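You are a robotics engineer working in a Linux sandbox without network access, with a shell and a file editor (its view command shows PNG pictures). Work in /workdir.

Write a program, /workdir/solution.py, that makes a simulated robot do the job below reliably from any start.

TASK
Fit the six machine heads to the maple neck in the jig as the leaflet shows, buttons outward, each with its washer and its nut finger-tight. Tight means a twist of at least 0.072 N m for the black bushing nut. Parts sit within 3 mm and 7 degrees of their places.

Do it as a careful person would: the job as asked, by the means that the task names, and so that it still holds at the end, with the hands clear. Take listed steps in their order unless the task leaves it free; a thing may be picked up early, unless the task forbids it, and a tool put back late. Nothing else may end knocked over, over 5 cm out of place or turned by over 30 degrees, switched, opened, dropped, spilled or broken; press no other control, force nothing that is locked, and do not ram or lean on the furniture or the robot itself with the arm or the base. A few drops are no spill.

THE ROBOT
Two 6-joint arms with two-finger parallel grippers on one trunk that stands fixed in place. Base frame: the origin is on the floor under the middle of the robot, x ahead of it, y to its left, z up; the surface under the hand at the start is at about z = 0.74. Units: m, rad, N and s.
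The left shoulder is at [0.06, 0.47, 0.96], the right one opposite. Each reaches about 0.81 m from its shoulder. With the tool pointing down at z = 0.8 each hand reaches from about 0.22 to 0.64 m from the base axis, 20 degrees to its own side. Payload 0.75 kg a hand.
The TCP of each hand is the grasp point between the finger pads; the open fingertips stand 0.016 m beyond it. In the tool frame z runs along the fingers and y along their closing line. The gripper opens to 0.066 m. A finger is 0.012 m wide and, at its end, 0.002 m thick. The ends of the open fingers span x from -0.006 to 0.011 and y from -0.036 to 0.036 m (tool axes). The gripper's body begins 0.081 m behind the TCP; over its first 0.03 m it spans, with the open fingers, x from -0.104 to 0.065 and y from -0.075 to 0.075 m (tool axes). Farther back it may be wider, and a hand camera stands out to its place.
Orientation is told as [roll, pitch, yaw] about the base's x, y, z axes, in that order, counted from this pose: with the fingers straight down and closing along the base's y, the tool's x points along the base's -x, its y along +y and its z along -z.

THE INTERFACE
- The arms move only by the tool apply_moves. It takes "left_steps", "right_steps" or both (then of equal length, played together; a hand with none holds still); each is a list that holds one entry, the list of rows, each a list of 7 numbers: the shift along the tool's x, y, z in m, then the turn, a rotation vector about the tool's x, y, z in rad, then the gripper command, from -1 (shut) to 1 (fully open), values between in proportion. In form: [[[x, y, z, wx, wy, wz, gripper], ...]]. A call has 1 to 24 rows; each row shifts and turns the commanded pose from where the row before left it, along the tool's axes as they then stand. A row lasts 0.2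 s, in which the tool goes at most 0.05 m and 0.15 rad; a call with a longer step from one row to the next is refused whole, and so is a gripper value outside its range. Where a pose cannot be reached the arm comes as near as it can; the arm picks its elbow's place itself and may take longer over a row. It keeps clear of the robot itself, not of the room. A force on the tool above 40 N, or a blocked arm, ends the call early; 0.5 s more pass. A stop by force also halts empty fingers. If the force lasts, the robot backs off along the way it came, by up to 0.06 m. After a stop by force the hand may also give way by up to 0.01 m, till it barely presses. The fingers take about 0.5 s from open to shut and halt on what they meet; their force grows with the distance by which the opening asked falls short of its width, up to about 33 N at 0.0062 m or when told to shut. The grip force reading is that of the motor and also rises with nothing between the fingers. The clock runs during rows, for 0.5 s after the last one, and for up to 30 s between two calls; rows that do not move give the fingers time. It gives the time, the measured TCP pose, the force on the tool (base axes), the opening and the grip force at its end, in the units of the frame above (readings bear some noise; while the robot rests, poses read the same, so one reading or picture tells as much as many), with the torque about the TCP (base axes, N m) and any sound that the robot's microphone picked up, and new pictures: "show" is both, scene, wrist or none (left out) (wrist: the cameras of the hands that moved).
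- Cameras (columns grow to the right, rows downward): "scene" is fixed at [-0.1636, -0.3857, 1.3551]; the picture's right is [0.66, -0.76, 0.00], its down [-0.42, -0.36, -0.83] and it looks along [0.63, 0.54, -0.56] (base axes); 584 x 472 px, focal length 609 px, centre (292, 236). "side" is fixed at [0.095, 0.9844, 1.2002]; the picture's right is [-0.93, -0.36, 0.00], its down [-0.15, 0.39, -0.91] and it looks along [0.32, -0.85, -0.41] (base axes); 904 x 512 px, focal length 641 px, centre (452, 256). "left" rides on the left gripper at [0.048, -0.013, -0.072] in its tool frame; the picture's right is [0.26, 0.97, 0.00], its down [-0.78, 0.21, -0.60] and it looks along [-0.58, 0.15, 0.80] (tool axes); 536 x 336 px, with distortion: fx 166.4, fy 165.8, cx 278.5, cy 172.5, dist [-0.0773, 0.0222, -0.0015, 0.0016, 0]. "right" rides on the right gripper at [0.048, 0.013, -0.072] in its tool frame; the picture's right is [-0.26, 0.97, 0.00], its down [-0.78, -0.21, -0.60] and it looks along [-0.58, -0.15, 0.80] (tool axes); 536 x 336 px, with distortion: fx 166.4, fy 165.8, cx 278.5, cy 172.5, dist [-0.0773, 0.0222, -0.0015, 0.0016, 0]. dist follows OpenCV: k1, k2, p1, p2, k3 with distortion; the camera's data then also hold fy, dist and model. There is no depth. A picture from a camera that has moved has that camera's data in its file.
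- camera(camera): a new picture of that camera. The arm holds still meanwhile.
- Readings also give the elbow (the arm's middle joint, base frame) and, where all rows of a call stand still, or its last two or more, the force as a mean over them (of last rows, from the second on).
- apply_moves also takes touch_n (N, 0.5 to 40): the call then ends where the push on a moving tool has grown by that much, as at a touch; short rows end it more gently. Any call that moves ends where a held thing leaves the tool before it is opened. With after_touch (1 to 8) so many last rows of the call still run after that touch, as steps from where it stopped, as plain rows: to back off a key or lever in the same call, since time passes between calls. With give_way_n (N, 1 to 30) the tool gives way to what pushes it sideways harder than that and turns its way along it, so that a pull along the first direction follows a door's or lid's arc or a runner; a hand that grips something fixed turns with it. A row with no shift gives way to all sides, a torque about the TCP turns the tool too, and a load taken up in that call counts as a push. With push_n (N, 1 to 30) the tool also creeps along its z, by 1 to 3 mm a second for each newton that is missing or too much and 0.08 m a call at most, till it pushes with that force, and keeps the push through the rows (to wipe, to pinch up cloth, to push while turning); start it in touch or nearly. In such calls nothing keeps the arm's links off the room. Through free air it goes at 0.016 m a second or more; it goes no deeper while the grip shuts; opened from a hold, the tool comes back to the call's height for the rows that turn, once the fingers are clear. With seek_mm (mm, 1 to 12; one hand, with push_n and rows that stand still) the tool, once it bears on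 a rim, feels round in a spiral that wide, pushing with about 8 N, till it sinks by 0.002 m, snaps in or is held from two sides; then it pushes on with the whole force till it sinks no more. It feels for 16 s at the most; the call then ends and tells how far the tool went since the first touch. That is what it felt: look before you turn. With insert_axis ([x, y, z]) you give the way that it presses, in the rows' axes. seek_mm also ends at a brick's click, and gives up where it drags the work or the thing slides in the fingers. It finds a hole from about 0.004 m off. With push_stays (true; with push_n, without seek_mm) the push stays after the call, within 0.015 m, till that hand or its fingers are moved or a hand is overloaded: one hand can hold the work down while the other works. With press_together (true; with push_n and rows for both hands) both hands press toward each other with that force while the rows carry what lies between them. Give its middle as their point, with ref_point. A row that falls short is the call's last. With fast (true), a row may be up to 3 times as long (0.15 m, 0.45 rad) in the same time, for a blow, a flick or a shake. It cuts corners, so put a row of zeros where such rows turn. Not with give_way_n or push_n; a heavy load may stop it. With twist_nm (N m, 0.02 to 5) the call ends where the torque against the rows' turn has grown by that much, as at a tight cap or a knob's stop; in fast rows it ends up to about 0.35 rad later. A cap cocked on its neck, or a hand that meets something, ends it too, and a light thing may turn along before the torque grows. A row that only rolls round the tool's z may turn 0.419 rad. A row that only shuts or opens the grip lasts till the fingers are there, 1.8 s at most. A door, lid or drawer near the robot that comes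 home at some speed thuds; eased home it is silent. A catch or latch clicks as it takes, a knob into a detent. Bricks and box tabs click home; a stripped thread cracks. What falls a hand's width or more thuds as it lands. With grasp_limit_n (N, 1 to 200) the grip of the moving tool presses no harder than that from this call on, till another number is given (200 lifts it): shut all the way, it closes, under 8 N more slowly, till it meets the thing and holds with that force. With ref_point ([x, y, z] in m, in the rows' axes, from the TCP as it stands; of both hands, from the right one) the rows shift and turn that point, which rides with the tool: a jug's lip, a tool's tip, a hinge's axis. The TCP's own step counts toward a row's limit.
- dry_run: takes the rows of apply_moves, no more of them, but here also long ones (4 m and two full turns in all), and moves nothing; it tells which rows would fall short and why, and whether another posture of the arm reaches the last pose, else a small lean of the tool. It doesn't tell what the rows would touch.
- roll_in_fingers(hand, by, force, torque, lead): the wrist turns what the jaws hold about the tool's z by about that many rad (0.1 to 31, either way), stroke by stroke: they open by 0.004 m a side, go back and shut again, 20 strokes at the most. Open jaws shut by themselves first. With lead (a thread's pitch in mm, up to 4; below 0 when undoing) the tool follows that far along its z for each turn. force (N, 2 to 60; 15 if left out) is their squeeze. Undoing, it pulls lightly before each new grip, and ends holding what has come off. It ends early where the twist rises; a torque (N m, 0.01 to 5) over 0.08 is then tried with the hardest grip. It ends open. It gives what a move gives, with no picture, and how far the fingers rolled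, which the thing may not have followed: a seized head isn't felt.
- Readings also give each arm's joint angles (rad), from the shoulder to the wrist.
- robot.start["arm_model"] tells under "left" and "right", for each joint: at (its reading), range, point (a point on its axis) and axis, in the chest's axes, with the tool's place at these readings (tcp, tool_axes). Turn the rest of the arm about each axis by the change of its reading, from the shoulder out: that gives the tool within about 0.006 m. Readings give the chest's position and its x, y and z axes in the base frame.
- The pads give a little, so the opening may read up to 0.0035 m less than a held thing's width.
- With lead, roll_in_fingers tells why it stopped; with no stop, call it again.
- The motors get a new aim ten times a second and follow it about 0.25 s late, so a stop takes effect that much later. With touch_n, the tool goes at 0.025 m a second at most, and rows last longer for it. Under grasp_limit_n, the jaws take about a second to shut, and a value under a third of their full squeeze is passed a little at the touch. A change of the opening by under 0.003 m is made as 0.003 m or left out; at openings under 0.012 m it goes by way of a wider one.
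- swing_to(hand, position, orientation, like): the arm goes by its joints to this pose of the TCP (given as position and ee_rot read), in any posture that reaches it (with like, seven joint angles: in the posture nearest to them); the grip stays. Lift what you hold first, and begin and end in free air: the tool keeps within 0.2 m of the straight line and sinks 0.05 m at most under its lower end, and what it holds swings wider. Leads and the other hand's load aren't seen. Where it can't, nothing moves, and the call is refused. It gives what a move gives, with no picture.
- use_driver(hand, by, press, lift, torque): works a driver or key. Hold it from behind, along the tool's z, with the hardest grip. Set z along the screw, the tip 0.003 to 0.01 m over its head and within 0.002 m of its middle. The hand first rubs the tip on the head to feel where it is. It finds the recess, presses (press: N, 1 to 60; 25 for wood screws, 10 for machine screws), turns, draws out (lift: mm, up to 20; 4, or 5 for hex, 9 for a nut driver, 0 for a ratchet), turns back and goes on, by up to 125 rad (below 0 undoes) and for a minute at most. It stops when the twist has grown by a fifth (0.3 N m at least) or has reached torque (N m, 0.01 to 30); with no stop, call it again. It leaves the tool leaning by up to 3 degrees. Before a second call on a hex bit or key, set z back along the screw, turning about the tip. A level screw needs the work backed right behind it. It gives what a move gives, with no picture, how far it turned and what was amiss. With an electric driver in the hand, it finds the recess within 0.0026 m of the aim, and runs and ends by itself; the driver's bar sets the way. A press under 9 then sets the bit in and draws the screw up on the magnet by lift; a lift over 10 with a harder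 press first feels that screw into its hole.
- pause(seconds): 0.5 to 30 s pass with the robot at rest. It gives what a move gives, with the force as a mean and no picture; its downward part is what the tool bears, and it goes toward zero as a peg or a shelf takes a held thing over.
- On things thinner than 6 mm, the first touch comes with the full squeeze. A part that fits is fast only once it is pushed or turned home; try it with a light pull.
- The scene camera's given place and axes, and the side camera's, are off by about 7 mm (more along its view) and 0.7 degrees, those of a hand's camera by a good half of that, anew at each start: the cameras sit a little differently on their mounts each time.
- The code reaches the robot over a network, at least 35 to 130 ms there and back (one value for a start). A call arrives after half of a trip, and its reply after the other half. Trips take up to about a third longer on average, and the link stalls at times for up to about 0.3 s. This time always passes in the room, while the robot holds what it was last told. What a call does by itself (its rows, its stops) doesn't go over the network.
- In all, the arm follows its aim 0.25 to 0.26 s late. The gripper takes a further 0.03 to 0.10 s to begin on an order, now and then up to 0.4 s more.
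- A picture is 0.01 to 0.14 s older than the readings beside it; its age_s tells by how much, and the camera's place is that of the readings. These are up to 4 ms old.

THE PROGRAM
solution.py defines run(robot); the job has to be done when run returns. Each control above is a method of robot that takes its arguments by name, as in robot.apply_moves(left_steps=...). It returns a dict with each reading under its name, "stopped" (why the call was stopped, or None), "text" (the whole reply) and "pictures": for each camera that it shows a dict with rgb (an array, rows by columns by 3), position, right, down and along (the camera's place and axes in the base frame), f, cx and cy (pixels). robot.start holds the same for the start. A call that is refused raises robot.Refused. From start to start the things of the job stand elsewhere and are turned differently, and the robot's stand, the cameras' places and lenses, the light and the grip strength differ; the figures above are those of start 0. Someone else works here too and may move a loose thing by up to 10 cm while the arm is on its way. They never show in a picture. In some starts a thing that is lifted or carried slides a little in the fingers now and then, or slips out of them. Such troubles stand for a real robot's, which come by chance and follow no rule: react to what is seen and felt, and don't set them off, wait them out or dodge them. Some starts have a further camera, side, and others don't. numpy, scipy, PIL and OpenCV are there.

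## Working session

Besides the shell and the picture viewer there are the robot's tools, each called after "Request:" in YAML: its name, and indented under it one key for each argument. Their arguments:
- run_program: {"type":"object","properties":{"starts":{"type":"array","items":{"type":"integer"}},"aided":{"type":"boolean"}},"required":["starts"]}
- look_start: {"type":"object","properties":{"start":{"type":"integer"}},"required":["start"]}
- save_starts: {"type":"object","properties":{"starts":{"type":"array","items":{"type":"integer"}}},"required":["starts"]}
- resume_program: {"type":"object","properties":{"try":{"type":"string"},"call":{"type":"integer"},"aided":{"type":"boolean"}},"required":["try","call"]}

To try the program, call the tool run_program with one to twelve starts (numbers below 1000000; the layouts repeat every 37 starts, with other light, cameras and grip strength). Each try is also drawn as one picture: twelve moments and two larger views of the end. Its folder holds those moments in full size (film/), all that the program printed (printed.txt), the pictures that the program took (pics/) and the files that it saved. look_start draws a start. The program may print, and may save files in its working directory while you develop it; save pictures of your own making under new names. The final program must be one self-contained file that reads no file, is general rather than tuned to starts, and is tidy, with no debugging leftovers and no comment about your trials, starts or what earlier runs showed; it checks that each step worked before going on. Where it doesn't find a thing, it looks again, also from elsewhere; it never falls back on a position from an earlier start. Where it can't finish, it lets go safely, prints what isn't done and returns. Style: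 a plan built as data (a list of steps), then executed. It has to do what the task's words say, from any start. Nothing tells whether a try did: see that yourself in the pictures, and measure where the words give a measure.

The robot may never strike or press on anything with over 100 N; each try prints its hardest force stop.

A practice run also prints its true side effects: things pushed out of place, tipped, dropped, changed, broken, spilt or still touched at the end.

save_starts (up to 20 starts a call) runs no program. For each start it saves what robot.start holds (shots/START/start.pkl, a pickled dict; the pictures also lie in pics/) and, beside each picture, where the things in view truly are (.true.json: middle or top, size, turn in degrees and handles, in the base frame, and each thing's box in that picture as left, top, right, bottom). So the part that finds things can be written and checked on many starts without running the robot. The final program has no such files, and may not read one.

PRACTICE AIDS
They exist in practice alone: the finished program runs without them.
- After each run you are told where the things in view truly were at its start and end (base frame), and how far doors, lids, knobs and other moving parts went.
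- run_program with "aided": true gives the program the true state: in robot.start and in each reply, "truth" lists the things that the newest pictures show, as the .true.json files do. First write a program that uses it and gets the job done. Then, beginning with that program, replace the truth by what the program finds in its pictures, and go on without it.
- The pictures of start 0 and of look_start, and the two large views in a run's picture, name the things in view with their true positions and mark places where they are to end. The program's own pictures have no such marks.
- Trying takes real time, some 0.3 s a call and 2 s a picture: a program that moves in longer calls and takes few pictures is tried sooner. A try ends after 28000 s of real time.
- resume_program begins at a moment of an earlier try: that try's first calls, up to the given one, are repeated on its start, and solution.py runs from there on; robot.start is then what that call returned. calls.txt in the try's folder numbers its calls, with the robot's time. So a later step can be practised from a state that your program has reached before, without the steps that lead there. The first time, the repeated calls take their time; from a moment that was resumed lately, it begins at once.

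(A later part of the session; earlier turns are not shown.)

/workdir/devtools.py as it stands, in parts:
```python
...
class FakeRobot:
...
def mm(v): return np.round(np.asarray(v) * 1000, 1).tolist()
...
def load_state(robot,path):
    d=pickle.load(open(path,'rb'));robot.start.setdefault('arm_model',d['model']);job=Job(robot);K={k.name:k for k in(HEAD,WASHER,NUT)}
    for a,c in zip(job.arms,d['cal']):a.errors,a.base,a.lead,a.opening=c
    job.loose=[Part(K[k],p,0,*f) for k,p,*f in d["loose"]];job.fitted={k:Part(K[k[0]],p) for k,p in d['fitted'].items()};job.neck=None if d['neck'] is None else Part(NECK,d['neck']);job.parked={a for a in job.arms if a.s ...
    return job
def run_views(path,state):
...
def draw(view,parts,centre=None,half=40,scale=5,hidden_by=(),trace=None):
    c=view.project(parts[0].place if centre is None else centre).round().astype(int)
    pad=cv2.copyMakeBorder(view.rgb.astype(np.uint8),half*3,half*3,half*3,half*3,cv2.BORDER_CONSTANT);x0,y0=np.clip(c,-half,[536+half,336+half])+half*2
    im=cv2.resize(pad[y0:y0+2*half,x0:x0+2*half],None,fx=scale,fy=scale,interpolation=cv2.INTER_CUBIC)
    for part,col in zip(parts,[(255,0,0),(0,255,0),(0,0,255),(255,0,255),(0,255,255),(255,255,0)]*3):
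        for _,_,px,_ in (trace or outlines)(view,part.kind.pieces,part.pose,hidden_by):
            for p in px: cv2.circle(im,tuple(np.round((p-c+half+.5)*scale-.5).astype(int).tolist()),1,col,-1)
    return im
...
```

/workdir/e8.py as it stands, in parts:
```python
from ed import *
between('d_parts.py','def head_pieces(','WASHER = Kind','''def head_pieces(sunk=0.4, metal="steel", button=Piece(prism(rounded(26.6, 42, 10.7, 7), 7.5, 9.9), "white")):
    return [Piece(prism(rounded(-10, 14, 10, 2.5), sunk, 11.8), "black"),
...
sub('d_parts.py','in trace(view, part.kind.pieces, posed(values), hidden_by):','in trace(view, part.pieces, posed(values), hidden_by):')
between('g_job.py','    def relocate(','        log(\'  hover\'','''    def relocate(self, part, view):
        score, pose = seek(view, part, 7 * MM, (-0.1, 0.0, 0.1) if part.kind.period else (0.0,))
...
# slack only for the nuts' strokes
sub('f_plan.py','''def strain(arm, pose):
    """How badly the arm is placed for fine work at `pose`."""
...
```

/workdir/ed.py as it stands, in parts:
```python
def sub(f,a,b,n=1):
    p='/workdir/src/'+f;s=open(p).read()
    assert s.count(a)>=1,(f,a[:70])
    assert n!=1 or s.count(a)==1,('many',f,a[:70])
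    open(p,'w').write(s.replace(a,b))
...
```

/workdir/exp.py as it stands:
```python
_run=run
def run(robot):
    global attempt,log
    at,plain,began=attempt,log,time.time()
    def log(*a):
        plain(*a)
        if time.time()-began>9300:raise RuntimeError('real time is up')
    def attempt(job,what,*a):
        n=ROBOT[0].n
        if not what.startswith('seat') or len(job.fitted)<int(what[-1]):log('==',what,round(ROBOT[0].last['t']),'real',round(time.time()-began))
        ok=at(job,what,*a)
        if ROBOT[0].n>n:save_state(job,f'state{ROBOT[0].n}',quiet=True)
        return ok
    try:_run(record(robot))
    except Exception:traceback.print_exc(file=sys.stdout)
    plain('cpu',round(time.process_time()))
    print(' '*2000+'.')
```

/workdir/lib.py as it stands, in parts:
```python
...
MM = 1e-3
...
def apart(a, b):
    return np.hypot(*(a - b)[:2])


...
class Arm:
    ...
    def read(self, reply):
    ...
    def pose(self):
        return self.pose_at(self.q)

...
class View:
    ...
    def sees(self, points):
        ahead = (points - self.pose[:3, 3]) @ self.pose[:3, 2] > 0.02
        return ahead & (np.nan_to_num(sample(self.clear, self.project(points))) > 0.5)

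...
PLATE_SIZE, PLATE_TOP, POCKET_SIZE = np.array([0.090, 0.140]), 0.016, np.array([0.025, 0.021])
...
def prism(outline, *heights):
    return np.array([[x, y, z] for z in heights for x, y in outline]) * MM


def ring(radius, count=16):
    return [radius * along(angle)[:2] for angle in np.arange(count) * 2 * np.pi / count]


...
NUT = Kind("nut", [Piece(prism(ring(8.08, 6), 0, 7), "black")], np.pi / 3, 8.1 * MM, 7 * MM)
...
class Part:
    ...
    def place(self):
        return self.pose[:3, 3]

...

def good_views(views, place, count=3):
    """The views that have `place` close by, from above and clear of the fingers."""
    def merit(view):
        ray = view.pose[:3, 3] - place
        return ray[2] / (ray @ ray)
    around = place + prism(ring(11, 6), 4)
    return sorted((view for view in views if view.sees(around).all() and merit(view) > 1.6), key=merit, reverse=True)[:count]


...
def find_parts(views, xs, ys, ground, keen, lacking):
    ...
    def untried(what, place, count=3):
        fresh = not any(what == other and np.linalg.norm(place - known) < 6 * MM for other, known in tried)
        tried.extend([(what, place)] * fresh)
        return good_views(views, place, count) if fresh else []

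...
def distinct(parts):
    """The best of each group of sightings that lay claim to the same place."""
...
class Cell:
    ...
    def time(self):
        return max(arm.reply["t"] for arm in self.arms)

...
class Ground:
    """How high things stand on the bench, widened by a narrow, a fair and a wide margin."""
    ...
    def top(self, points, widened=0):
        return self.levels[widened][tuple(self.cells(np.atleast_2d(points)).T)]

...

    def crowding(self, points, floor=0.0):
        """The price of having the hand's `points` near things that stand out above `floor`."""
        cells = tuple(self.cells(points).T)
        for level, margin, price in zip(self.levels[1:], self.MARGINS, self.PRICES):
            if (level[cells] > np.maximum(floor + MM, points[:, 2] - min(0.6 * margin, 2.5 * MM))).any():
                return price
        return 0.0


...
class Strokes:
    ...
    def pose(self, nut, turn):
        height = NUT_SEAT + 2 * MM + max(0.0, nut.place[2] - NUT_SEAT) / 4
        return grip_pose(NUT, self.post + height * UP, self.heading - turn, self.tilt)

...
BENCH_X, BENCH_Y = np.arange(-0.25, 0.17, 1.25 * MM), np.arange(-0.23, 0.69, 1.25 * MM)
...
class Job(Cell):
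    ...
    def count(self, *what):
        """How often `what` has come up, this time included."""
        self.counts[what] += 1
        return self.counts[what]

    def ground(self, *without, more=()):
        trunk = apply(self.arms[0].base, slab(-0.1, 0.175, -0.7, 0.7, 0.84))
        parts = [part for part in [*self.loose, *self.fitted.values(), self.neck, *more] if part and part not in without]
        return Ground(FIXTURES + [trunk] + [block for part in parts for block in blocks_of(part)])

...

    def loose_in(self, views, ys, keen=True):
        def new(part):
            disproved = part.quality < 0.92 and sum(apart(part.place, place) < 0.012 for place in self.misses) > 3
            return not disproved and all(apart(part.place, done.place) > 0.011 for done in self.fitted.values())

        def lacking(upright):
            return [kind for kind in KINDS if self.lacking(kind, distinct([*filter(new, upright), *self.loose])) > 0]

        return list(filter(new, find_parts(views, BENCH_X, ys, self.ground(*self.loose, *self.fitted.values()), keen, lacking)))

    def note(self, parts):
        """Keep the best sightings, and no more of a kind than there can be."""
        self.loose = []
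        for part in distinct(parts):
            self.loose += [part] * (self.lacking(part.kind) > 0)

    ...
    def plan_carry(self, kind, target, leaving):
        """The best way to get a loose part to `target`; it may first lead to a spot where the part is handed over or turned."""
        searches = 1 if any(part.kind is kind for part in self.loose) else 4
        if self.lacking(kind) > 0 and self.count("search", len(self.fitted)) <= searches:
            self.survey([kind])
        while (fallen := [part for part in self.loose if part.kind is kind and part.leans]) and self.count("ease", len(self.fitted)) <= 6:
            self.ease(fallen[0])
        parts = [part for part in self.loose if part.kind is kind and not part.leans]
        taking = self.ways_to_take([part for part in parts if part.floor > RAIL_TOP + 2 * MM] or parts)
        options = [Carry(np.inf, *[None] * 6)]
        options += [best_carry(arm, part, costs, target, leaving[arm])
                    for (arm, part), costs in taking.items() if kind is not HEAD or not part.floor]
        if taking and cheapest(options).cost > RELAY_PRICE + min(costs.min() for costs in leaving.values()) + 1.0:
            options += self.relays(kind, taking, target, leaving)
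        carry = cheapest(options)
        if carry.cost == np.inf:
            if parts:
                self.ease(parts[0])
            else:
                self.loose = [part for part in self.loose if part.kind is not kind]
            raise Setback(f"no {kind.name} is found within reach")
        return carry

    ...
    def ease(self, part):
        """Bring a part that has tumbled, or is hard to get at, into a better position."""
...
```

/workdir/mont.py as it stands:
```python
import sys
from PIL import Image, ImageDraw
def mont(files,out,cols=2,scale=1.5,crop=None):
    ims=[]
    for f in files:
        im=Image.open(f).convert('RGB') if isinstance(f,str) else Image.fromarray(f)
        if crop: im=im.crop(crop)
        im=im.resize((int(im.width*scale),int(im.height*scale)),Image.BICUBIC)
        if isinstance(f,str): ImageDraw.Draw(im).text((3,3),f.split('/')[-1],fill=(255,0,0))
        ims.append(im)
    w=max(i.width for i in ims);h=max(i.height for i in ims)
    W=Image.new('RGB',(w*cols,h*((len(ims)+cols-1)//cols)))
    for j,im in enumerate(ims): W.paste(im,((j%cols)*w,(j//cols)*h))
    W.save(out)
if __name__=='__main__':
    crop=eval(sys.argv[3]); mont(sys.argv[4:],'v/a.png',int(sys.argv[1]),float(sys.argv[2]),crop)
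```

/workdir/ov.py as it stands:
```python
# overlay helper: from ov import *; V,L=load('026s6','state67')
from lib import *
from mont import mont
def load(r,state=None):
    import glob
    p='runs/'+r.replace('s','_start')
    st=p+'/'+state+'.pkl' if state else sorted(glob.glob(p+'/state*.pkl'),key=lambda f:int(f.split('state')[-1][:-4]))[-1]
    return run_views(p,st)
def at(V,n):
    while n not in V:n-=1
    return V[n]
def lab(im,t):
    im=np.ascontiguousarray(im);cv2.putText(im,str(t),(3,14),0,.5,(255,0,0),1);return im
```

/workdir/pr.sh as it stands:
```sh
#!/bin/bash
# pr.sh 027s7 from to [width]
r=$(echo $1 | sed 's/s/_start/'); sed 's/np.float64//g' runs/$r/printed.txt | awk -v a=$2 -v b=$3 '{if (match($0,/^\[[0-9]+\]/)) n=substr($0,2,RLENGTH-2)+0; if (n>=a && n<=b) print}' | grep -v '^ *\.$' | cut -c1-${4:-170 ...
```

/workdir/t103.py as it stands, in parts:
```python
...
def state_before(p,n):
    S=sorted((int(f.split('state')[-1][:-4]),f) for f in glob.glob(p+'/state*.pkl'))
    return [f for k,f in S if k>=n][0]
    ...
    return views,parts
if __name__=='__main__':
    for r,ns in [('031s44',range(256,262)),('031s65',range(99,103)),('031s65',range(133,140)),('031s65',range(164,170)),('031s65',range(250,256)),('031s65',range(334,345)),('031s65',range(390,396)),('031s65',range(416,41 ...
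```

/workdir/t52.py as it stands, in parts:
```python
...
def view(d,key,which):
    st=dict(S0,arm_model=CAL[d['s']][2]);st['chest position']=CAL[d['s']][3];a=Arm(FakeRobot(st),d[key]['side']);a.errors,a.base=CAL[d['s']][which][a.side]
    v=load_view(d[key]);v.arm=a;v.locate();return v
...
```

```bash
cd /workdir && sed -n '/^def run_views/,/^def /p;/^def load_state/,/^def /p;/^class FakeRobot/,/^def /p' devtools.py; cat > t110.py <<'E'
from ov import *
import glob
p='runs/035_start110'
S=sorted((int(f.split('state')[-1][:-4]),f) for f in glob.glob(p+'/state*.pkl'))
V,L=run_views(p,S[-1][1])
for k,f in S:
    if k<39: continue
    job=load_state(FakeRobot(L[0][2]),f)
    print(k,[(mm(x.place),round(float(x.quality),2),round(x.floor*1e3)) for x in job.loose if x.kind is NUT])
E
python3 t110.py
```

```text
class FakeRobot:
    def __init__(self, start): self.start = start
def mm(v): return np.round(np.asarray(v) * 1000, 1).tolist()
def load_state(robot,path):
    d=pickle.load(open(path,'rb'));robot.start.setdefault('arm_model',d['model']);job=Job(robot);K={k.name:k for k in(HEAD,WASHER,NUT)}
    for a,c in zip(job.arms,d['cal']):a.errors,a.base,a.lead,a.opening=c
    job.loose=[Part(K[k],p,0,*f) for k,p,*f in d["loose"]];job.fitted={k:Part(K[k[0]],p) for k,p in d['fitted'].items()};job.neck=None if d['neck'] is None else Part(NECK,d['neck']);job.parked={a for a in job.arms if a.side in d['parked']}
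    return job
def run_views(path,state):
def run_views(path,state):
    L=read_log(path);d=pickle.load(open(state,'rb'));R=FakeRobot(L[0][2]);R.start.setdefault('arm_model',d['model']);arms={};V={}
    for s,c in zip(('left','right'),d['cal']):
        a=Arm(R,s);a.errors,a.base=c[:2];arms[s]=a
    for n,(name,kw,r) in enumerate(L):
        if n and r.get('pictures') and 'left_position' in r:
            for s in r['pictures']:
                if s in arms: arms[s].read(r);V[n]=View(r['pictures'][s],arms[s])
    return V,L
def draw(view,parts,centre=None,half=40,scale=5,hidden_by=(),trace=None):
39 [([-128.6, -43.6, -0.0], 0.0, 0), ([-82.7, 26.5, -0.2], 0.0, 0), ([-107.6, 183.9, 0.3], 0.0, 0), ([-83.4, 310.3, -0.1], 0.0, 0), ([-119.1, 49.9, 0.2], 0.0, 0), ([-198.1, -147.7, 0.1], 0.0, 0)]
72 [([-128.6, -43.6, -0.0], 0.0, 0), ([-82.7, 26.5, -0.2], 0.0, 0), ([-107.6, 183.9, 0.3], 0.0, 0), ([-83.4, 310.3, -0.1], 0.0, 0), ([-119.1, 49.9, 0.2], 0.0, 0), ([-198.1, -147.7, 0.1], 0.0, 0)]
101 [([-128.6, -43.6, -0.0], 0.0, 0), ([-82.7, 26.5, -0.2], 0.0, 0), ([-107.6, 183.9, 0.3], 0.0, 0), ([-83.4, 310.3, -0.1], 0.0, 0), ([-119.1, 49.9, 0.2], 0.0, 0), ([-198.1, -147.7, 0.1], 0.0, 0)]
139 [([-128.6, -43.6, -0.0], 0.0, 0), ([-82.7, 26.5, -0.2], 0.0, 0), ([-107.6, 183.9, 0.3], 0.0, 0), ([-83.4, 310.3, -0.1], 0.0, 0), ([-119.1, 49.9, 0.2], 0.0, 0), ([-198.1, -147.7, 0.1], 0.0, 0)]
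174 [([-128.6, -43.6, -0.0], 0.0, 0), ([-82.7, 26.5, -0.2], 0.0, 0), ([-107.6, 183.9, 0.3], 0.0, 0), ([-83.4, 310.3, -0.1], 0.0, 0), ([-119.1, 49.9, 0.2], 0.0, 0), ([-198.1, -147.7, 0.1], 0.0, 0)]
207 [([-128.6, -43.6, -0.0], 0.0, 0), ([-82.7, 26.5, -0.2], 0.0, 0), ([-107.6, 183.9, 0.3], 0.0, 0), ([-83.4, 310.3, -0.1], 0.0, 0), ([-119.1, 49.9, 0.2], 0.0, 0), ([-198.1, -147.7, 0.1], 0.0, 0)]
242 [([-128.6, -43.6, -0.0], 0.0, 0), ([-82.7, 26.5, -0.2], 0.0, 0), ([-107.6, 183.9, 0.3], 0.0, 0), ([-83.4, 310.3, -0.1], 0.0, 0), ([-119.1, 49.9, 0.2], 0.0, 0), ([-198.1, -147.7, 0.1], 0.0, 0)]
264 [([-128.6, -43.6, -0.0], 0.0, 0), ([-82.7, 26.5, -0.2], 0.0, 0), ([-107.6, 183.9, 0.3], 0.0, 0), ([-83.4, 310.3, -0.1], 0.0, 0), ([-119.1, 49.9, 0.2], 0.0, 0), ([-198.1, -147.7, 0.1], 0.0, 0)]
298 [([-128.6, -43.6, -0.0], 0.0, 0), ([-82.7, 26.5, -0.2], 0.0, 0), ([-107.6, 183.9, 0.3], 0.0, 0), ([-83.4, 310.3, -0.1], 0.0, 0), ([-119.1, 49.9, 0.2], 0.0, 0), ([-198.1, -147.7, 0.1], 0.0, 0)]
306 [([-128.6, -43.6, -0.0], 0.0, 0), ([-82.7, 26.5, -0.2], 0.0, 0), ([-107.6, 183.9, 0.3], 0.0, 0), ([-83.4, 310.3, -0.1], 0.0, 0), ([-119.1, 49.9, 0.2], 0.0, 0), ([-198.1, -147.7, 0.1], 0.0, 0)]
333 [([-128.6, -43.6, -0.0], 0.0, 0), ([-82.7, 26.5, -0.2], 0.0, 0), ([-107.6, 183.9, 0.3], 0.0, 0), ([-83.4, 310.3, -0.1], 0.0, 0), ([-119.1, 49.9, 0.2], 0.0, 0), ([-198.1, -147.7, 0.1], 0.0, 0)]
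347 [([-128.6, -43.6, -0.0], 0.0, 0), ([-82.7, 26.5, -0.2], 0.0, 0), ([-107.6, 183.9, 0.3], 0.0, 0), ([-83.4, 310.3, -0.1], 0.0, 0), ([-119.1, 49.9, 0.2], 0.0, 0), ([-198.1, -147.7, 0.1], 0.0, 0)]
362 [([-128.6, -43.6, -0.0], 0.0, 0), ([-82.7, 26.5, -0.2], 0.0, 0), ([-107.6, 183.9, 0.3], 0.0, 0), ([-83.4, 310.3, -0.1], 0.0, 0), ([-119.1, 49.9, 0.2], 0.0, 0), ([-198.1, -147.7, 0.1], 0.0, 0)]
366 [([-119.2, 49.9, 0.0], 0.0, 0), ([-107.6, 183.9, 0.3], 0.0, 0), ([-83.4, 310.3, -0.1], 0.0, 0), ([-198.1, -147.7, 0.1], 0.0, 0), ([-82.6, 26.6, -0.3], 0.0, 0), ([-128.4, -43.9, 1.5], 0.0, 0)]
390 [([-119.2, 49.9, 0.0], 0.0, 0), ([-107.6, 183.9, 0.3], 0.0, 0), ([-83.4, 310.3, -0.1], 0.0, 0), ([-198.1, -147.7, 0.1], 0.0, 0), ([-82.6, 26.6, -0.3], 0.0, 0), ([-128.4, -43.9, 1.5], 0.0, 0)]
404 [([-83.5, 310.3, -0.1], 0.0, 0), ([-82.9, 26.6, -0.3], 0.0, 0), ([-107.5, 184.0, 0.6], 0.0, 0), ([57.3, 9.8, -0.2], 0.0, 0), ([-198.1, -147.7, 0.1], 0.0, 0), ([-119.2, 49.6, -0.3], 0.0, 0)]
413 [([-83.5, 310.3, -0.1], 0.0, 0), ([-82.9, 26.6, -0.3], 0.0, 0), ([-107.5, 184.0, 0.6], 0.0, 0), ([57.3, 9.8, -0.2], 0.0, 0), ([-198.1, -147.7, 0.1], 0.0, 0), ([-119.2, 49.6, -0.3], 0.0, 0)]
417 [([-128.3, -43.8, 0.1], 0.0, 0), ([-83.1, 310.4, -0.2], 0.0, 0), ([-118.9, 49.7, 0.0], 0.0, 0), ([-107.4, 184.1, 0.7], 0.0, 0), ([53.9, 11.0, -0.3], 0.0, 0), ([-198.1, -147.7, 0.1], 0.0, 0)]
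443 [([-128.3, -43.8, 0.1], 0.0, 0), ([-83.1, 310.4, -0.2], 0.0, 0), ([-118.9, 49.7, 0.0], 0.0, 0), ([-107.4, 184.1, 0.7], 0.0, 0), ([53.9, 11.0, -0.3], 0.0, 0), ([-198.1, -147.7, 0.1], 0.0, 0)]
476 [([-128.3, -43.8, 0.1], 0.0, 0), ([-83.1, 310.4, -0.2], 0.0, 0), ([-118.9, 49.7, 0.0], 0.0, 0), ([-107.4, 184.1, 0.7], 0.0, 0), ([53.9, 11.0, -0.3], 0.0, 0), ([-198.1, -147.7, 0.1], 0.0, 0)]
519 [([-128.3, -43.8, 0.1], 0.0, 0), ([-83.1, 310.4, -0.2], 0.0, 0), ([-118.9, 49.7, 0.0], 0.0, 0), ([-107.4, 184.1, 0.7], 0.0, 0), ([53.9, 11.0, -0.3], 0.0, 0), ([-198.1, -147.7, 0.1], 0.0, 0)]
535 [([-128.3, -43.8, 0.1], 0.0, 0), ([-83.1, 310.4, -0.2], 0.0, 0), ([-118.9, 49.7, 0.0], 0.0, 0), ([-107.4, 184.1, 0.7], 0.0, 0), ([53.9, 11.0, -0.3], 0.0, 0), ([-198.1, -147.7, 0.1], 0.0, 0)]
544 [([-128.3, -43.8, 0.1], 0.0, 0), ([-83.1, 310.4, -0.2], 0.0, 0), ([-118.9, 49.7, 0.0], 0.0, 0), ([-107.4, 184.1, 0.7], 0.0, 0), ([53.9, 11.0, -0.3], 0.0, 0), ([-198.1, -147.7, 0.1], 0.0, 0)]
578 [([-128.3, -43.8, 0.1], 0.0, 0), ([-83.1, 310.4, -0.2], 0.0, 0), ([-118.9, 49.7, 0.0], 0.0, 0), ([-107.4, 184.1, 0.7], 0.0, 0), ([53.9, 11.0, -0.3], 0.0, 0), ([-198.1, -147.7, 0.1], 0.0, 0)]
608 [([-128.3, -43.8, 0.1], 0.0, 0), ([-83.1, 310.4, -0.2], 0.0, 0), ([-107.4, 184.1, 0.7], 0.0, 0), ([53.9, 11.0, -0.3], 0.0, 0), ([-198.1, -147.7, 0.1], 0.0, 0)]
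854 [([-128.3, -43.8, 0.1], 0.0, 0), ([-83.1, 310.4, -0.2], 0.0, 0), ([-107.4, 184.1, 0.7], 0.0, 0), ([53.9, 11.0, -0.3], 0.0, 0), ([-198.1, -147.7, 0.1], 0.0, 0)]
883 [([-128.3, -43.8, 0.1], 0.0, 0), ([-83.1, 310.4, -0.2], 0.0, 0), ([-107.4, 184.1, 0.7], 0.0, 0), ([53.9, 11.0, -0.3], 0.0, 0)]
1210 [([-128.3, -43.8, 0.1], 0.0, 0), ([-83.1, 310.4, -0.2], 0.0, 0), ([-107.4, 184.1, 0.7], 0.0, 0), ([53.9, 11.0, -0.3], 0.0, 0)]
1249 [([-83.1, 310.4, -0.2], 0.0, 0), ([-107.4, 184.1, 0.7], 0.0, 0), ([53.9, 11.0, -0.3], 0.0, 0)]
1474 [([-83.1, 310.4, -0.2], 0.0, 0), ([-107.4, 184.1, 0.7], 0.0, 0), ([53.9, 11.0, -0.3], 0.0, 0)]
1481 [([-83.6, 310.6, -0.1], 0.0, 0), ([-96.0, 281.4, -0.1], 0.0, 0), ([53.9, 11.0, -0.3], 0.0, 0)]
1507 [([-96.0, 281.4, -0.1], 0.0, 0), ([53.9, 11.0, -0.3], 0.0, 0)]
1755 [([-96.0, 281.4, -0.1], 0.0, 0), ([53.9, 11.0, -0.3], 0.0, 0)]
1787 [([53.9, 11.0, -0.3], 0.0, 0)]
2012 [([53.9, 11.0, -0.3], 0.0, 0)]
2013 [([53.9, 11.0, -0.3], 0.0, 0)]
2035 [([53.9, 11.0, -0.3], 0.0, 0)]
2040 [([53.9, 11.0, -0.3], 0.0, 0)]
```

```bash
cd /workdir && cat > t111.py <<'E'
from ov import *
import glob
from t103 import state_before
def case2(r,ns):
    p='runs/'+r.replace('s','_start');st=state_before(p,ns[-1]);V,L=run_views(p,st);job=load_state(FakeRobot(L[0][2]),st);job.loose=[]
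    views=[V[n] for n in ns if n in V];t0=time.process_time()
    ys=BENCH_Y[np.abs(BENCH_Y-np.mean([v.tips[1,3] for v in views]))<(.2 if len(views)<4 else 1)]
    parts=job.loose_in(views,ys)
    print(r,[n for n in ns if n in V],round(time.process_time()-t0,1),'s')
    print('   found',[(x.kind.name[-4:],mm(x.place),round(float(x.quality),2),'leans'*x.leans) for x in parts])
    return views,parts
if __name__=='__main__':
    ims=[]
    for ns in (range(402,405),range(415,418)):
        views,parts=case2('035s110',ns)
        for v in views:
            for x in parts:
                if x.place[0]>0.03 and v.sees(x.place[None]).all(): ims.append(draw(v,[x],x.place,half=40,scale=5))
    cv2.imwrite('v/a.png',np.hstack(ims)[...,::-1])
E
python3 t111.py; sed -n '/^def draw/,/^def /p' devtools.py
```

```text
035s110 [403, 404] 5.3 s
   found [('nut', [-83.5, 310.3, -0.1], 1.0, ''), ('nut', [-82.9, 26.6, -0.3], 1.0, ''), ('nut', [-107.5, 184.0, 0.6], 1.0, ''), ('nut', [57.3, 9.8, -0.2], 1.0, ''), ('sher', [-99.8, 134.5, -0.3], 1.0, ''), ('sher', [-84.5, -29.8, 0.3], 1.0, ''), ('nut', [-119.2, 49.6, -0.3], 0.97, ''), ('nut', [-128.6, -43.7, 0.1], 0.94, '')]
035s110 [416, 417] 4.7 s
   found [('nut', [-128.3, -43.8, 0.1], 1.0, ''), ('nut', [-83.1, 310.4, -0.2], 1.0, ''), ('nut', [-118.9, 49.7, 0.0], 1.0, ''), ('nut', [-107.4, 184.1, 0.7], 1.0, ''), ('nut', [53.9, 11.0, -0.3], 1.0, ''), ('sher', [-97.9, 132.9, 0.1], 1.0, ''), ('sher', [-84.2, -30.2, -0.2], 1.0, ''), ('nut', [-82.6, 26.4, -0.1], 0.94, '')]
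def draw(view,parts,centre=None,half=40,scale=5,hidden_by=(),trace=None):
    c=view.project(parts[0].place if centre is None else centre).round().astype(int)
    pad=cv2.copyMakeBorder(view.rgb.astype(np.uint8),half*3,half*3,half*3,half*3,cv2.BORDER_CONSTANT);x0,y0=np.clip(c,-half,[536+half,336+half])+half*2
    im=cv2.resize(pad[y0:y0+2*half,x0:x0+2*half],None,fx=scale,fy=scale,interpolation=cv2.INTER_CUBIC)
    for part,col in zip(parts,[(255,0,0),(0,255,0),(0,0,255),(255,0,255),(0,255,255),(255,255,0)]*3):
        for _,_,px,_ in (trace or outlines)(view,part.kind.pieces,part.pose,hidden_by):
            for p in px: cv2.circle(im,tuple(np.round((p-c+half+.5)*scale-.5).astype(int).tolist()),1,col,-1)
    return im
def tru(arm,word,near,r=None,off=(.0007,.0045,.0003)):
```

View /workdir/v/a.png

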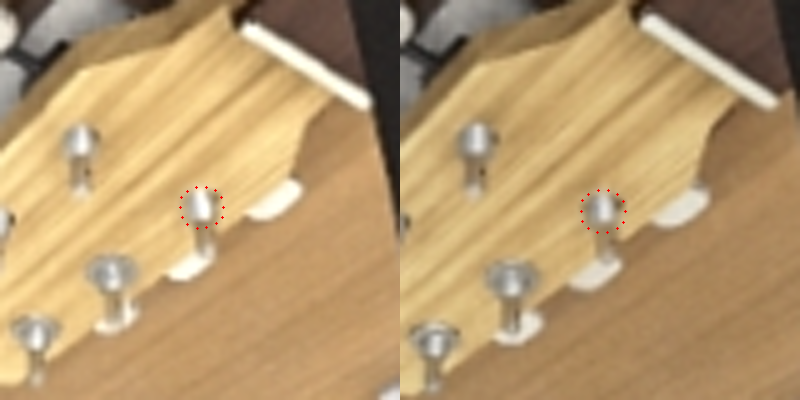

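```bash
cd /workdir && cp -r src src_bak9b 2>/dev/null; cp lib.py lib_old.py && cat > e1.py <<'E'
from ed import *
sub('f_plan.py','''    def crowding(self, points, floor=0.0):''','''    def hides(self, place, eye):
        """Tells whether something higher than the pocket plate stands between `place` and `eye`."""
        heights = np.arange(max(place[2], PLATE_TOP) + 3 * MM, 0.06, 2 * MM)
        return (self.top(place + np.outer((heights - place[2]) / (eye - place)[2], eye - place)) > heights).any()

    def crowding(self, points, floor=0.0):''')
sub('d_parts.py','''def good_views(views, place, count=3):
    """The views that have `place` close by, from above and clear of the fingers."""
    def merit(view):
        ray = view.pose[:3, 3] - place
        return ray[2] / (ray @ ray)
    around = place + prism(ring(11, 6), 4)
    return sorted((view for view in views if view.sees(around).all() and merit(view) > 1.6), key=merit, reverse=True)[:count]
''','''def good_views(views, place, ground):
    """The views that have `place` close by, from above and clear of the fingers and the neck; the best come first."""
    def merit(view):
        ray = view.pose[:3, 3] - place
        return ray[2] / (ray @ ray)

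    around = place + prism(ring(11, 6), 4)
    showing = [view for view in views if view.sees(around).all() and merit(view) > 1.6 and not ground.hides(place, view.pose[:3, 3])]
    return sorted(showing, key=merit, reverse=True)
''')
sub('d_parts.py','return good_views(views, place, count) if fresh else []','return good_views(views, place, ground)[:count] if fresh else []')
sub('g_job.py','''    def loose_in(self, views, ys, keen=True):
        def new(part):
            disproved = part.quality < 0.92 and sum(apart(part.place, place) < 0.012 for place in self.misses) > 3
            return''','''    def doubted(self, part):
        return sum(apart(part.place, place) < 0.012 for place in self.misses) > 3

    def loose_in(self, views, ys, keen=True):
        def new(part):
            disproved = part.quality < 0.92 and self.doubted(part)
            return''')
sub('g_job.py','for part in distinct(parts):\n            self.loose +=','for part in sorted(distinct(parts), key=self.doubted):\n            self.loose +=')
sub('g_job.py','''            if parts:
                self.ease(parts[0])
            else:''','''            if parts and self.count("stuck", len(self.fitted)) % 3:
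                self.misses += [parts[0].place] * 2
                self.ease(parts[0])
            else:''')
E
python3 e1.py && grep -n 'good_views' src/*.py devtools.py && ./build.sh exp.py && cat src/d_partsneck.py | head -50
```

```text
src/d_parts.py:194:def good_views(views, place, ground):
src/d_parts.py:259:        return good_views(views, place, ground)[:count] if fresh else []


# ------------------------------------------------------------------------------------------------ the neck

HEADSTOCK = np.array([[-21.5, 103], [-24, 82], [-37, 62], [-36.5, -70], [-12, -92], [36.5, -78], [37, 62], [24, 82], [21.5, 103]])
FRETBOARD = np.array([[-27.5, 570], [-21, 106], [21, 106], [27.5, 570]])
DOTS = np.array([[0, 753 - 648 * 1.0297 / 2 ** (fret / 12)] for fret in (3, 5, 7, 9, 15, 17, 19)])
HOLES = np.array([[x, y] for x in (22, -22) for y in (-42, 0, 42)])
HEADSTOCK_TOP, FRETBOARD_TOP = 14 * MM, 26 * MM
NECK = Kind("neck", [Piece(prism(HEADSTOCK[2:7], 0, 14)), Piece(prism(HEADSTOCK[[0, 1, 2, 6, 7, 8]], 0, 14))]
            + [Piece(prism([[x, y + more] for x in (-27, 27) for more in (0, 47.2)], 0, 28)) for y in np.arange(99, 560, 47.2)],
            2 * np.pi, 0.33, 28 * MM)


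def border(corners, spacing):
    """Points along a polygon that runs counter-clockwise, with their outward normals."""
    points, normals = [], []
    for a, b in zip(corners, corners[1:]):
        count = max(1, int(np.linalg.norm(b - a) / spacing))
        points += [a + (b - a) * share for share in (np.arange(count) + 0.5) / count]
        normals += [unit(np.array([b[1] - a[1], a[0] - b[0], 0]))] * count
    return prism(points, 0), np.array(normals)


@functools.cache
def neck_edges():
    def circles(centres, radius, way):
        points = prism([centre + offset for centre in centres for offset in ring(radius, 12)], 0)
        return points, np.tile(prism(ring(way / MM, 12), 0), (len(centres), 1))

    return [("maple", HEADSTOCK_TOP, HEADSTOCK_TOP, *circles(HOLES, 5.0, -1)),
            ("white", FRETBOARD_TOP, FRETBOARD_TOP, *circles(DOTS, 3.0, 1)),
            ("mirror", HEADSTOCK_TOP, HEADSTOCK_TOP, *border(HEADSTOCK[1:8], 6)),
            ("black", FRETBOARD_TOP, FRETBOARD_TOP - 6 * MM, *border(FRETBOARD[[2, 3, 0, 1]], 9))]


def neck_outlines(view, _, pose, hidden_by=(), reach=1.0):
    """Like `outlines`, up to `reach` along the neck. On the posts, its holes and the fretboard's sides do not show."""
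    threaded = np.hypot(*pose[:2, 3]) < 0.02 and pose[2, 3] + HEADSTOCK_TOP < POST_TOP + 2 * MM
    for tone, top, bottom, points, outward in neck_edges()[slice(1, 3) if threaded else slice(4)]:
        outward, rays = outward @ pose[:3, :3].T, view.pose[:3, 3] - apply(pose, points)
        points = points + np.where(np.sum(outward * rays, 1) > 0, bottom, top)[:, None] * UP
        shown = view.sees(apply(pose, points)) & (points[:, 1] < reach) & (rays[:, 2] / np.sum(rays ** 2, 1) > 1.6)
        if shown.any():
            yield tone, points[shown], *view.across(apply(pose, points[shown]), np.cross(outward[shown], pose[:3, 2]), outward[shown])


def headstock_pattern(local):
    """How bright the headstock, its holes and the fretboard's start look at these places."""
    x, y = local[..., 0] / MM, local[..., 1] / MM + 20
```

```bash
cd /workdir && cat > t112.py <<'E'
import sys,re,glob
from ov import *
from t103 import state_before
real=Ground.hides
def both(p):
    txt=open(p+'/printed.txt',errors='ignore').read()
    ev=[(int(m.group(1)),m.group(2)) for m in re.finditer(r'^\[(\d+)\] (looked round|survey)',txt,re.M)]
    cache={}
    for n,what in ev:
        try: st=state_before(p,n)
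        except IndexError: continue
        V,L=run_views(p,st) if st not in cache else cache[st];cache={st:(V,L)}
        job=load_state(FakeRobot(L[0][2]),st);job.loose=[]
        ks=sorted(k for k in V if k<=n)[-(9 if what=='survey' else 2):]
        views=[V[k] for k in ks]
        ys=BENCH_Y if what=='survey' else BENCH_Y[np.abs(BENCH_Y-np.mean([v.tips[1,3] for v in views]))<.2]
        res=[]
        for h in (lambda *a:False,real):
            Ground.hides=h;res.append(job.loose_in(views,ys,keen=what!='survey' or bool(job.fitted)))
        f=lambda A,B:[(x.kind.name[-4:],mm(x.place),round(float(x.quality),2)) for x in A if not any(y.kind is x.kind and apart(x.place,y.place)<.004 for y in B)]
        print(p[5:],n,what,len(res[0]),'gone',f(res[0],res[1]),'new',f(res[1],res[0]),flush=True)
for p in sys.argv[1:]:both(p)
E
ls -d runs/035_start* | tr '\n' ' '; (OMP_NUM_THREADS=1 timeout 560 python3 t112.py runs/035_start{110,96,101,86,81,77} > o1.txt 2>&1 &) ; OMP_NUM_THREADS=1 timeout 560 python3 t112.py runs/035_start{85,90,93,94,99,105} > o2.txt 2>&1; sleep 5; cat o1.txt o2.txt | cut -c1-330
```

```text
runs/035_start101 runs/035_start105 runs/035_start110 runs/035_start77 runs/035_start81 runs/035_start85 runs/035_start86 runs/035_start90 runs/035_start93 runs/035_start94 runs/035_start96 runs/035_start99 035_start110 39 survey 17 gone [] new []
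035_start110 366 looked round 7 gone [] new []
035_start110 404 looked round 8 gone [('nut', [57.3, 9.8, -0.2], 1.0)] new []
035_start110 417 looked round 8 gone [('nut', [53.9, 11.0, -0.3], 1.0)] new []
035_start110 1481 looked round 3 gone [] new []
035_start96 39 survey 18 gone [] new []
035_start96 492 looked round 7 gone [('nut', [48.5, -59.0, 8.1], 0.86), ('nut', [40.3, -7.1, 16.1], 0.8), ('nut', [55.0, -11.3, 0.1], 0.79)] new []
035_start96 1665 looked round 1 gone [] new []
035_start101 39 survey 18 gone [] new []
035_start101 343 looked round 10 gone [('nut', [45.0, -37.9, 16.0], 0.87), ('nut', [63.3, -34.8, 0.2], 0.79), ('nut', [67.0, 16.6, -0.1], 0.79)] new []
035_start101 448 looked round 6 gone [('nut', [62.0, -34.8, 0.3], 0.86)] new []
035_start101 522 looked round 6 gone [] new []
035_start101 1648 looked round 2 gone [('nut', [48.6, 56.4, 16.4], 1.0)] new []
035_start101 1664 looked round 0 gone [] new []
035_start101 1667 looked round 0 gone [] new []
035_start101 1670 looked round 0 gone [] new []
035_start101 1685 survey 2 gone [] new []
035_start86 39 survey 18 gone [] new []
035_start86 437 looked round 4 gone [] new []
035_start86 549 looked round 6 gone [] new []
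035_start85 36 survey 18 gone [] new []
035_start85 537 looked round 8 gone [] new []
035_start90 39 survey 18 gone [] new []
035_start90 617 looked round 3 gone [] new []
035_start93 37 survey 18 gone [] new []
035_start93 43 looked round 2 gone [] new []
035_start93 66 looked round 10 gone [] new []
035_start93 673 looked round 5 gone [] new []
035_start94 42 survey 17 gone [] new []
035_start94 53 survey 17 gone [] new []
035_start94 65 survey 18 gone [] new []
035_start94 338 looked round 7 gone [] new []
035_start99 40 survey 17 gone [] new []
035_start99 55 looked round 3 gone [] new []
035_start105 39 survey 18 gone [] new []
035_start105 380 looked round 3 gone [] new []
```

```bash
cd /workdir && cat o1.txt | tail -8 | cut -c1-200; grep -a -v '^\[' runs/035_start81/printed.txt | grep -a -v ': done' | cut -c1-260; ./pr.sh 035s81 300 400 200 | grep -v 'shows' | head -70
```

```text
035_start101 1664 looked round 0 gone [] new []
035_start101 1667 looked round 0 gone [] new []
035_start101 1670 looked round 0 gone [] new []
035_start101 1685 survey 2 gone [] new []
035_start86 39 survey 18 gone [] new []
035_start86 437 looked round 4 gone [] new []
035_start86 549 looked round 6 gone [] new []
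035_start86 565 looked round 6 gone [] new []
  739 s  lay the heel on its rest: the fingers missed the neck
  787 s  lay the heel on its rest: the left arm was stopped: stopped in row 5 (left hand): the force on the tool passed its limit at 40 N (the readings are from after the stop); the commanded pose is now the measured one
 1279 s  fit washer 6: the left arm was stopped: stopped in row 3 (left hand): the held thing left the tool; the commanded pose is now the measured one
All six machine heads are fitted.
                                                                                                                                                                                                                                                                    
[301]     [-0.1, 0.3, 6.6, 0.3, -0.0, 0.1] [-0.4  0.7 -0.4] ([-39.1, -40.0, 42.3], 90.0, 3)
[302]     [-0.3, -0.7, 0.6, -0.3, 0.2, 0.1] [ 0.2 -2.4 -1.1] ([-39.1, -39.0, 36.3], 89.0, 4)
  695 s  seat machine head 6: done
[310] == refine the calibration 695 real 642
  695 s  refine the calibration: done
[310] == lay the heel on its rest 695 real 643
[312] neck [126.0, 60.0, 0.0] [126.8, 61.2, -0.6, -3.6, -4.7, 19.9] 1.0
[312] hook 1.1 left 7 42 [156.9, 561.1, 16.0] [-29.9, 0.0, 0.0]
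[320]    swoop 4 [2.0, 0.5, 7.9] [-0.2  0.8]
[323]   touch [-0.5, -1.4, -0.8] [-0.3 -4.6 -0.9]
[324]   touch [-0.5, -1.3, -0.8] [-0.1 -4.6 -1.1]
[325]   dragged [2.0, -2.3, 3.3] [0.7 2.6 0.4]
[328] neck [127.0, 60.0, 0.0] [126.4, 60.3, -0.4, -5.0, -4.8, 62.6] 1.0
[328] hold 2.24 0.52 0 18
[330] hover [1.5, -0.1, 0.3, 1.1, -0.2, -3.2] 0.98
[333] gripped 0.0 [9.1, 0.9, 26.0]
  739 s  lay the heel on its rest: the fingers missed the neck
[336] == recover 739 real 672
  739 s  recover: done
[336] == keep the neck off the plate 739 real 672
  739 s  keep the neck off the plate: done
  739 s  seat machine head 1: done
  739 s  seat machine head 2: done
  739 s  seat machine head 3: done
  739 s  seat machine head 4: done
  739 s  seat machine head 5: done
  739 s  seat machine head 6: done
[336] == refine the calibration 739 real 672
  739 s  refine the calibration: done
[336] == lay the heel on its rest 739 real 673
[338] neck [127.0, 60.0, 0.0] [126.2, 60.1, -0.4, -5.6, -5.3, 49.0] 1.0
[338] hook 0.6 left 7 36 [141.7, 559.5, 16.0] [-14.7, 0.0, 0.0]
[348]    swoop 5 [1.8, 0.0, 6.6] [-0.  -0.2]
[351]   touch [-2.8, -0.7, -1.0] [-0.2  1.6 -0.4]
[352]   touch [-2.8, -0.7, -0.9] [-0.2 -4.3 -2.2]
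[353]   dragged [0.3, -0.8, 1.0] [-0.2  3.   0.6]
[356] neck [127.0, 60.0, 0.0] [126.3, 60.1, -0.6, -4.0, -5.0, 70.0] 1.0
[356] hold 2.13 0.52 0 18
[358] hover [1.9, -0.3, -0.1, 0.5, -0.2, -3.9] 0.94
[364] gripped 54.4 [1.2, -1.8, 1.0]
[365]   carried [0.8, -2.1, -0.4] [-2.7, 1.3, -1.8] [-0.5  5.6  2.2] 12 54.4
[366]   carried [0.6, -4.0, -0.8] [-6.0, 1.3, -2.7] [0.2 0.2 1.5] 20 54.4
  787 s  lay the heel on its rest: the left arm was stopped: stopped in row 5 (left hand): the force on the tool passed its limit at 40 N (the readings are from after the stop); the commanded pose is 
[367] == recover 787 real 702
  794 s  recover: done
[373] == keep the neck off the plate 794 real 707
[374] neck [127.0, 60.0, 0.0] [126.0, 60.8, -0.4, -4.7, -5.5, 65.6] 1.0
  798 s  keep the neck off the plate: done
  816 s  seat machine head 1: done
  816 s  seat machine head 2: done
  816 s  seat machine head 3: done
  816 s  seat machine head 4: done
  816 s  seat machine head 5: done
  816 s  seat machine head 6: done
[380] == refine the calibration 816 real 723
  816 s  refine the calibration: done
[380] == lay the heel on its rest 816 real 723
[385] neck [127.0, 60.0, 0.0] [126.0, 60.7, -0.5, -4.6, -5.1, 65.3] 1.0
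[385] hold 2.18 0.52 0 18
[387] hover [2.0, -0.3, -0.0, 0.6, -0.2, -4.9] 0.94
[392] gripped 54.4 [1.5, -1.2, 1.5]
[393]   carried [0.7, -1.3, -0.3] [-1.8, -3.5, 0.8] [-0.1  5.1  2.3] 9 54.4
[394]   carried [0.3, -3.6, 0.1] [-0.7, -0.1, -0.5] [0.9 0.7 1. ] 10 54.4
[395]   carried [-0.2, -4.2, -1.1] [-4.4, -0.8, -0.5] [0.7 6.  2.4] 13 54.4
[396]   carried [0.4, -0.1, 1.1] [-1.3, -2.6, -5.4] [-0.2  4.2 -0.1] 15 54.3
[397]   carried [0.3, 1.2, 1.8] [6.0, -0.8, -3.2] [ 0.6 -0.5 -0.6] 2 54.3
```

```bash
cd /workdir && cat src/h_neck.py
```

```text
    # The neck is too heavy for an outstretched arm, so one end of it always stays propped.

    def find_neck(self, views):
        """Tells whether the views show the neck: on the bench, with its heel on the rest, or on the machine heads."""
        def guesses():
            for height in (0.0, POST_TOP, 0.02, 0.04) if self.neck else (0.0,):
                score, pose = spot_neck(views, np.arange(-0.12, 0.33, 2 * MM), np.arange(-0.4, 0.4, 2 * MM), height)
                tip, prop = apply(pose, [[0, NECK_TIP, 0], [0, (REST_FRONT - pose[1, 3]) / pose[1, 1], 0]])
                if score > 0.5:
                    yield lying(tip, prop * [1, 1, 0] + REST_TOP * (abs(prop[0]) < 0.045) * UP, NECK_TIP)
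                if not height and len(self.fitted) >= len(POSTS):
                    yield NECK_HOME

        for guess in guesses():
            neck = fit_neck(views, guess, np.r_[5 * MM, 5 * MM, (2 if guess[2, 3] < 0.01 else 6) * MM, 0.005, 0.02, 0.05])
            log('neck', mm(guess[:3, 3]), mm(untwist(neck.pose)), round(neck.quality, 2))
            if neck.quality > 0.65:
                self.neck = neck
                return True
        return False

    def neck_is_down(self):
        return self.neck is not None and np.linalg.norm(self.neck.place - NECK_HOME[:3, 3]) < 4 * MM

    def look_for_neck(self):
        places = [apply(self.neck.pose, [-0.02, 0.03, 0])] * bool(self.neck) + [np.array([0.1, y, 0]) for y in (0.05, -0.08, 0.18)]
        if not any(self.find_neck([self.look_at(place, 0.22, arm=self.arms[0] if place[1] > 0 else None)]) for place in places):
            raise Setback("the neck is not in sight")

    def grasp_neck(self, arm, hold):
        view = self.snap(arm, shifted(self.neck.pose @ hold, 0.045 * UP), FULL_OPENING)
        seen = fit_part([view], self.neck, np.r_[5 * MM, 5 * MM, 2 * MM, 0.002, 0.002, 0.01], (8, 6, 4, 3, 2),
                        axes=self.neck.pose[:3, :3], trace=neck_outlines)
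        log('hover', mm(untwist(inverse(self.neck.pose @ frame(hold[:3, 3])) @ seen.pose @ frame(hold[:3, 3]))), round(seen.quality, 2))
        if seen.quality < 0.5:
            raise Setback("the neck is not where it was")
        self.neck.pose = shifted(self.neck.pose, (seen.pose @ hold - self.neck.pose @ hold)[:3, 3] * [1, 1, 0.5])
        goal = self.neck.pose @ hold
        arm.move(shifted(goal, 25 * MM * UP), stride=0.005)
        arm.settle(shifted(goal, 25 * MM * UP), across=1.5 * MM, height=5 * MM, turn=2 * DEG, tries=4)
        arm.move(shifted(goal, 8 * MM * UP), stride=0.004)
        arm.move(goal, stride=0.002, free=False)
        astride = arm.pose[2, 3] < goal[2, 3] + 6 * MM
        width = arm.grip(0.0, force=200) if astride else 0.0
        log('gripped', mm(width), mm(arm.pose[:3, 3] - goal[:3, 3]))
        if not 0.036 < width < 0.06:
            self.release_neck(arm)
            raise Setback("the fingers missed the neck")

    def carry_neck(self, arm, hold, pose, prop, stride=0.008, free=True):
        self.trail.append((arm.pose, arm.load))
        arm.load = borne(hold[1, 3], prop)
        arm.move(pose @ hold, stride=stride, free=free)
        log('  carried', mm(arm.pose[:3, 3] - (pose @ hold)[:3, 3]), mm(rotvec(arm.pose[:3, :3] @ (pose @ hold)[:3, :3].T)), np.round(arm.efforts(), 1), round(np.linalg.norm(arm.reply['left_ft_force'])), mm(arm.width))
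        if np.linalg.norm((arm.pose - pose @ hold)[:3, 3]) > 0.014 or arm.width < 0.036:
            raise Setback("the neck did not follow")

    def take_neck_back(self):
        """Go back the way that the neck has come, unless the posts are in its holes, and let it go."""
        arm, self.doubts, self.neck.quality = self.arms[0], 1, 0.0
        threaded = apart(self.neck.place, NECK_HOME[:3, 3]) < 6 * MM and self.neck.place[2] < POST_TOP - 6 * MM
        for pose, load in self.trail[::-1]:
            if arm.width > 0.036 and not threaded:
                with contextlib.suppress(Setback):
                    arm.move(pose, stride=0.008)
                arm.load = load
        self.release_neck(arm)

    def release_neck(self, arm):
        arm.load, self.trail = 0.0, []
        arm.move(arm.pose)
        arm.grip(FULL_OPENING)
        self.rise(arm, 0.1)

    def move_neck(self, course_of, spots, pitches):
        arm = self.arms[0]
        hold = best_hold(arm, self.ground(self.neck), spots, pitches, course_of(self.neck.pose))
        self.grasp_neck(arm, hold)
        for pose, prop, _ in course_of(self.neck.pose)[1:]:
            self.carry_neck(arm, hold, pose, prop)
        self.neck.pose = pose
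        self.release_neck(arm)

    def uncover_heads(self):
        """Where the neck has come to lie on the machine heads without going down over them, lay it beside the plate."""
        if self.neck and not self.neck.quality:
            self.look_for_neck()
        if self.neck_is_down():
            self.doubts = 0
        elif self.neck and self.neck.place[0] < 0.08 and self.neck.place[2] > 0.012:
            self.move_neck(aside_course, *HEADSTOCK_HOLDS)
            self.doubts = 1

    def heel_rests(self):
        self.look_for_neck()
        return abs(apply(self.neck.pose, [0, REST_BACK - self.neck.place[1], 0])[0]) < 0.025

    def draw_heel_in(self):
        """Where the heel lies too far out to be gripped, hook its far edge and draw it nearer."""
        for _ in range(3):
            heel = apply(self.neck.pose, [0, 0.5, 0]) * [1, 1, 0]
            if heel[0] - self.arms[0].root[0] > 0.655:
                self.drag(heel + [0.04, 0, 0.016], np.array([HEEL_LANE - 0.008 - heel[0], 0, 0]), self.ground(self.neck))
                self.look_for_neck()

    def rest_heel(self):
        if not self.neck_is_down() and not self.heel_rests():
            self.draw_heel_in()
            self.move_neck(heel_course, (0.44, 0.48, 0.52), np.arange(0, 41, 8))
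            if not self.heel_rests():
                raise Setback("the heel is not on the rest")

    def watch_headstock(self, hold, first):
        """Find the carried neck with the other hand's camera; gives the `hold` on it, rolled but little from the `first`."""
        arm, eye = self.arms
        view, guess = eye.look(), arm.pose @ inverse(hold)
        spread = np.r_[8 * MM, 8 * MM, 8 * MM, 0.01, 0.03, 0.03]
        best = Part(NECK, guess)
        for x, y in itertools.product((0, -4 * MM, 4 * MM, -9 * MM, 9 * MM), repeat=2):
            seen = fit_part([view], Part(NECK, shifted(guess, [x, y, 0])), spread, (5, 4, 3, 2, 1.5),
                            trace=functools.partial(neck_outlines, reach=0.15))
            best = max(best, seen, key=lambda part: part.quality)
            if best.quality > 0.75:
                break
        log('  seen', mm(untwist(best.pose)), 'expected', mm(best.place - guess[:3, 3]), round(best.quality, 2), tru(eye, 'neck', best.place))
        if best.quality < 0.45:
            raise Setback("the headstock is not in sight")
        self.neck, hold = best, inverse(best.pose) @ arm.pose
        roll = rotvec(hold[:3, :3] @ first[:3, :3].T)[1]
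        return frame(axes=rot_y(np.clip(roll, -2 * DEG, 2 * DEG) - roll)) @ hold

    def lower_neck(self):
        """Lift the headstock over the posts and thread it down, while the other hand's camera watches."""
        arm, eye = self.arms
        if self.neck_is_down():
            return
        self.grasp_neck(arm, best_hold(arm, self.ground(self.neck), *HEADSTOCK_HOLDS, headstock_course(self.neck.pose)))
        self.trail.append((arm.pose, 0.0))
        hold = first = inverse(self.neck.pose) @ arm.pose
        self.travel(eye, self.vantage(eye, np.array([0.01, 0.0, 0.075]), 0.18, -0.5, aside=0.15), 4 * MM, height=0.15, yields=False)
        for pose, prop, _ in headstock_course(self.neck.pose)[1:]:
            self.carry_neck(arm, hold, pose, prop)
            if abs(pose[0, 3]) < 0.01:
                hold = self.watch_headstock(hold, first)
        for height in (0.07, 0.066, 0.066, 0.056, 0.05, 0.04, 0.03, 0.021):
            pose = lying([0, 0, height], [apply(self.neck.pose, [0, REST_BACK, 0])[0], REST_BACK, REST_TOP])
            self.carry_neck(arm, hold, pose, REST_BACK, stride=0.003, free=height > POST_TOP)
            if height > POST_TOP:
                arm.settle(pose @ hold, across=0.6 * MM, height=2 * MM, turn=0.5 * DEG, tries=4)
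            for radius in (1.5 * MM, 2.5 * MM, None):
                hold = self.watch_headstock(hold, first)
                if height > POST_TOP or self.neck.place[2] < max(height, REST_TOP) + 4.5 * MM:
                    break
                if radius is None:
                    raise Setback("the posts do not enter the holes")
                log('  shake', height)
                circles = [shifted(pose @ hold, radius * along(turn) - 2 * MM * UP) for turn in np.linspace(0, 4 * np.pi, 20)]
                arm.move(*circles, pose @ hold, free=False)
        self.neck = Part(NECK, NECK_HOME, 1.0)
        self.release_neck(arm)

    def align_neck(self):
        """See that the neck lies down on the heads, and nudge its heel to the middle of the rest."""
        arm = self.arms[0]
        for _ in range(4):
            views = [self.look_at([0, y, WASHER_SEAT], 0.19) for y in (0.0, 0.22, 0.45)]
            neck = fit_neck(views, NECK_HOME, np.r_[4 * MM, 4 * MM, 3 * MM, 0.005, 0.01, 0.03])
            middle = apply(neck.pose, [0, 0.24, 0])
            log('aligned?', mm(untwist(neck.pose)), mm(middle), round(neck.quality, 2), tru(views[-1].arm, 'neck', middle))
            self.neck, straight = neck, lying(neck.place, [0, REST_BACK, REST_TOP])
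            if neck.quality < 0.6 or not self.neck_is_down():
                neck.quality = 0.0
                raise Setback("the neck does not lie on the machine heads")
            if abs(middle[0]) < 1.5 * MM:
                self.neck = Part(NECK, NECK_HOME, 1.0)
                return
            course = [(neck.pose, 0.0, False), (straight, 0.0, False)]
            hold = best_hold(arm, self.ground(neck), (0.4, 0.44, 0.48), np.arange(0, 41, 8), course)
            self.grasp_neck(arm, hold)
            goal = shifted(arm.pose, ((straight - neck.pose) @ hold)[:3, 3] * [1, 0, 0])
            arm.move(goal, stride=0.002)
            arm.settle(goal, across=1.0 * MM, height=3 * MM, turn=2 * DEG, tries=5)
            self.release_neck(arm)
        raise Setback("the heel does not stay in the middle of the rest")
```

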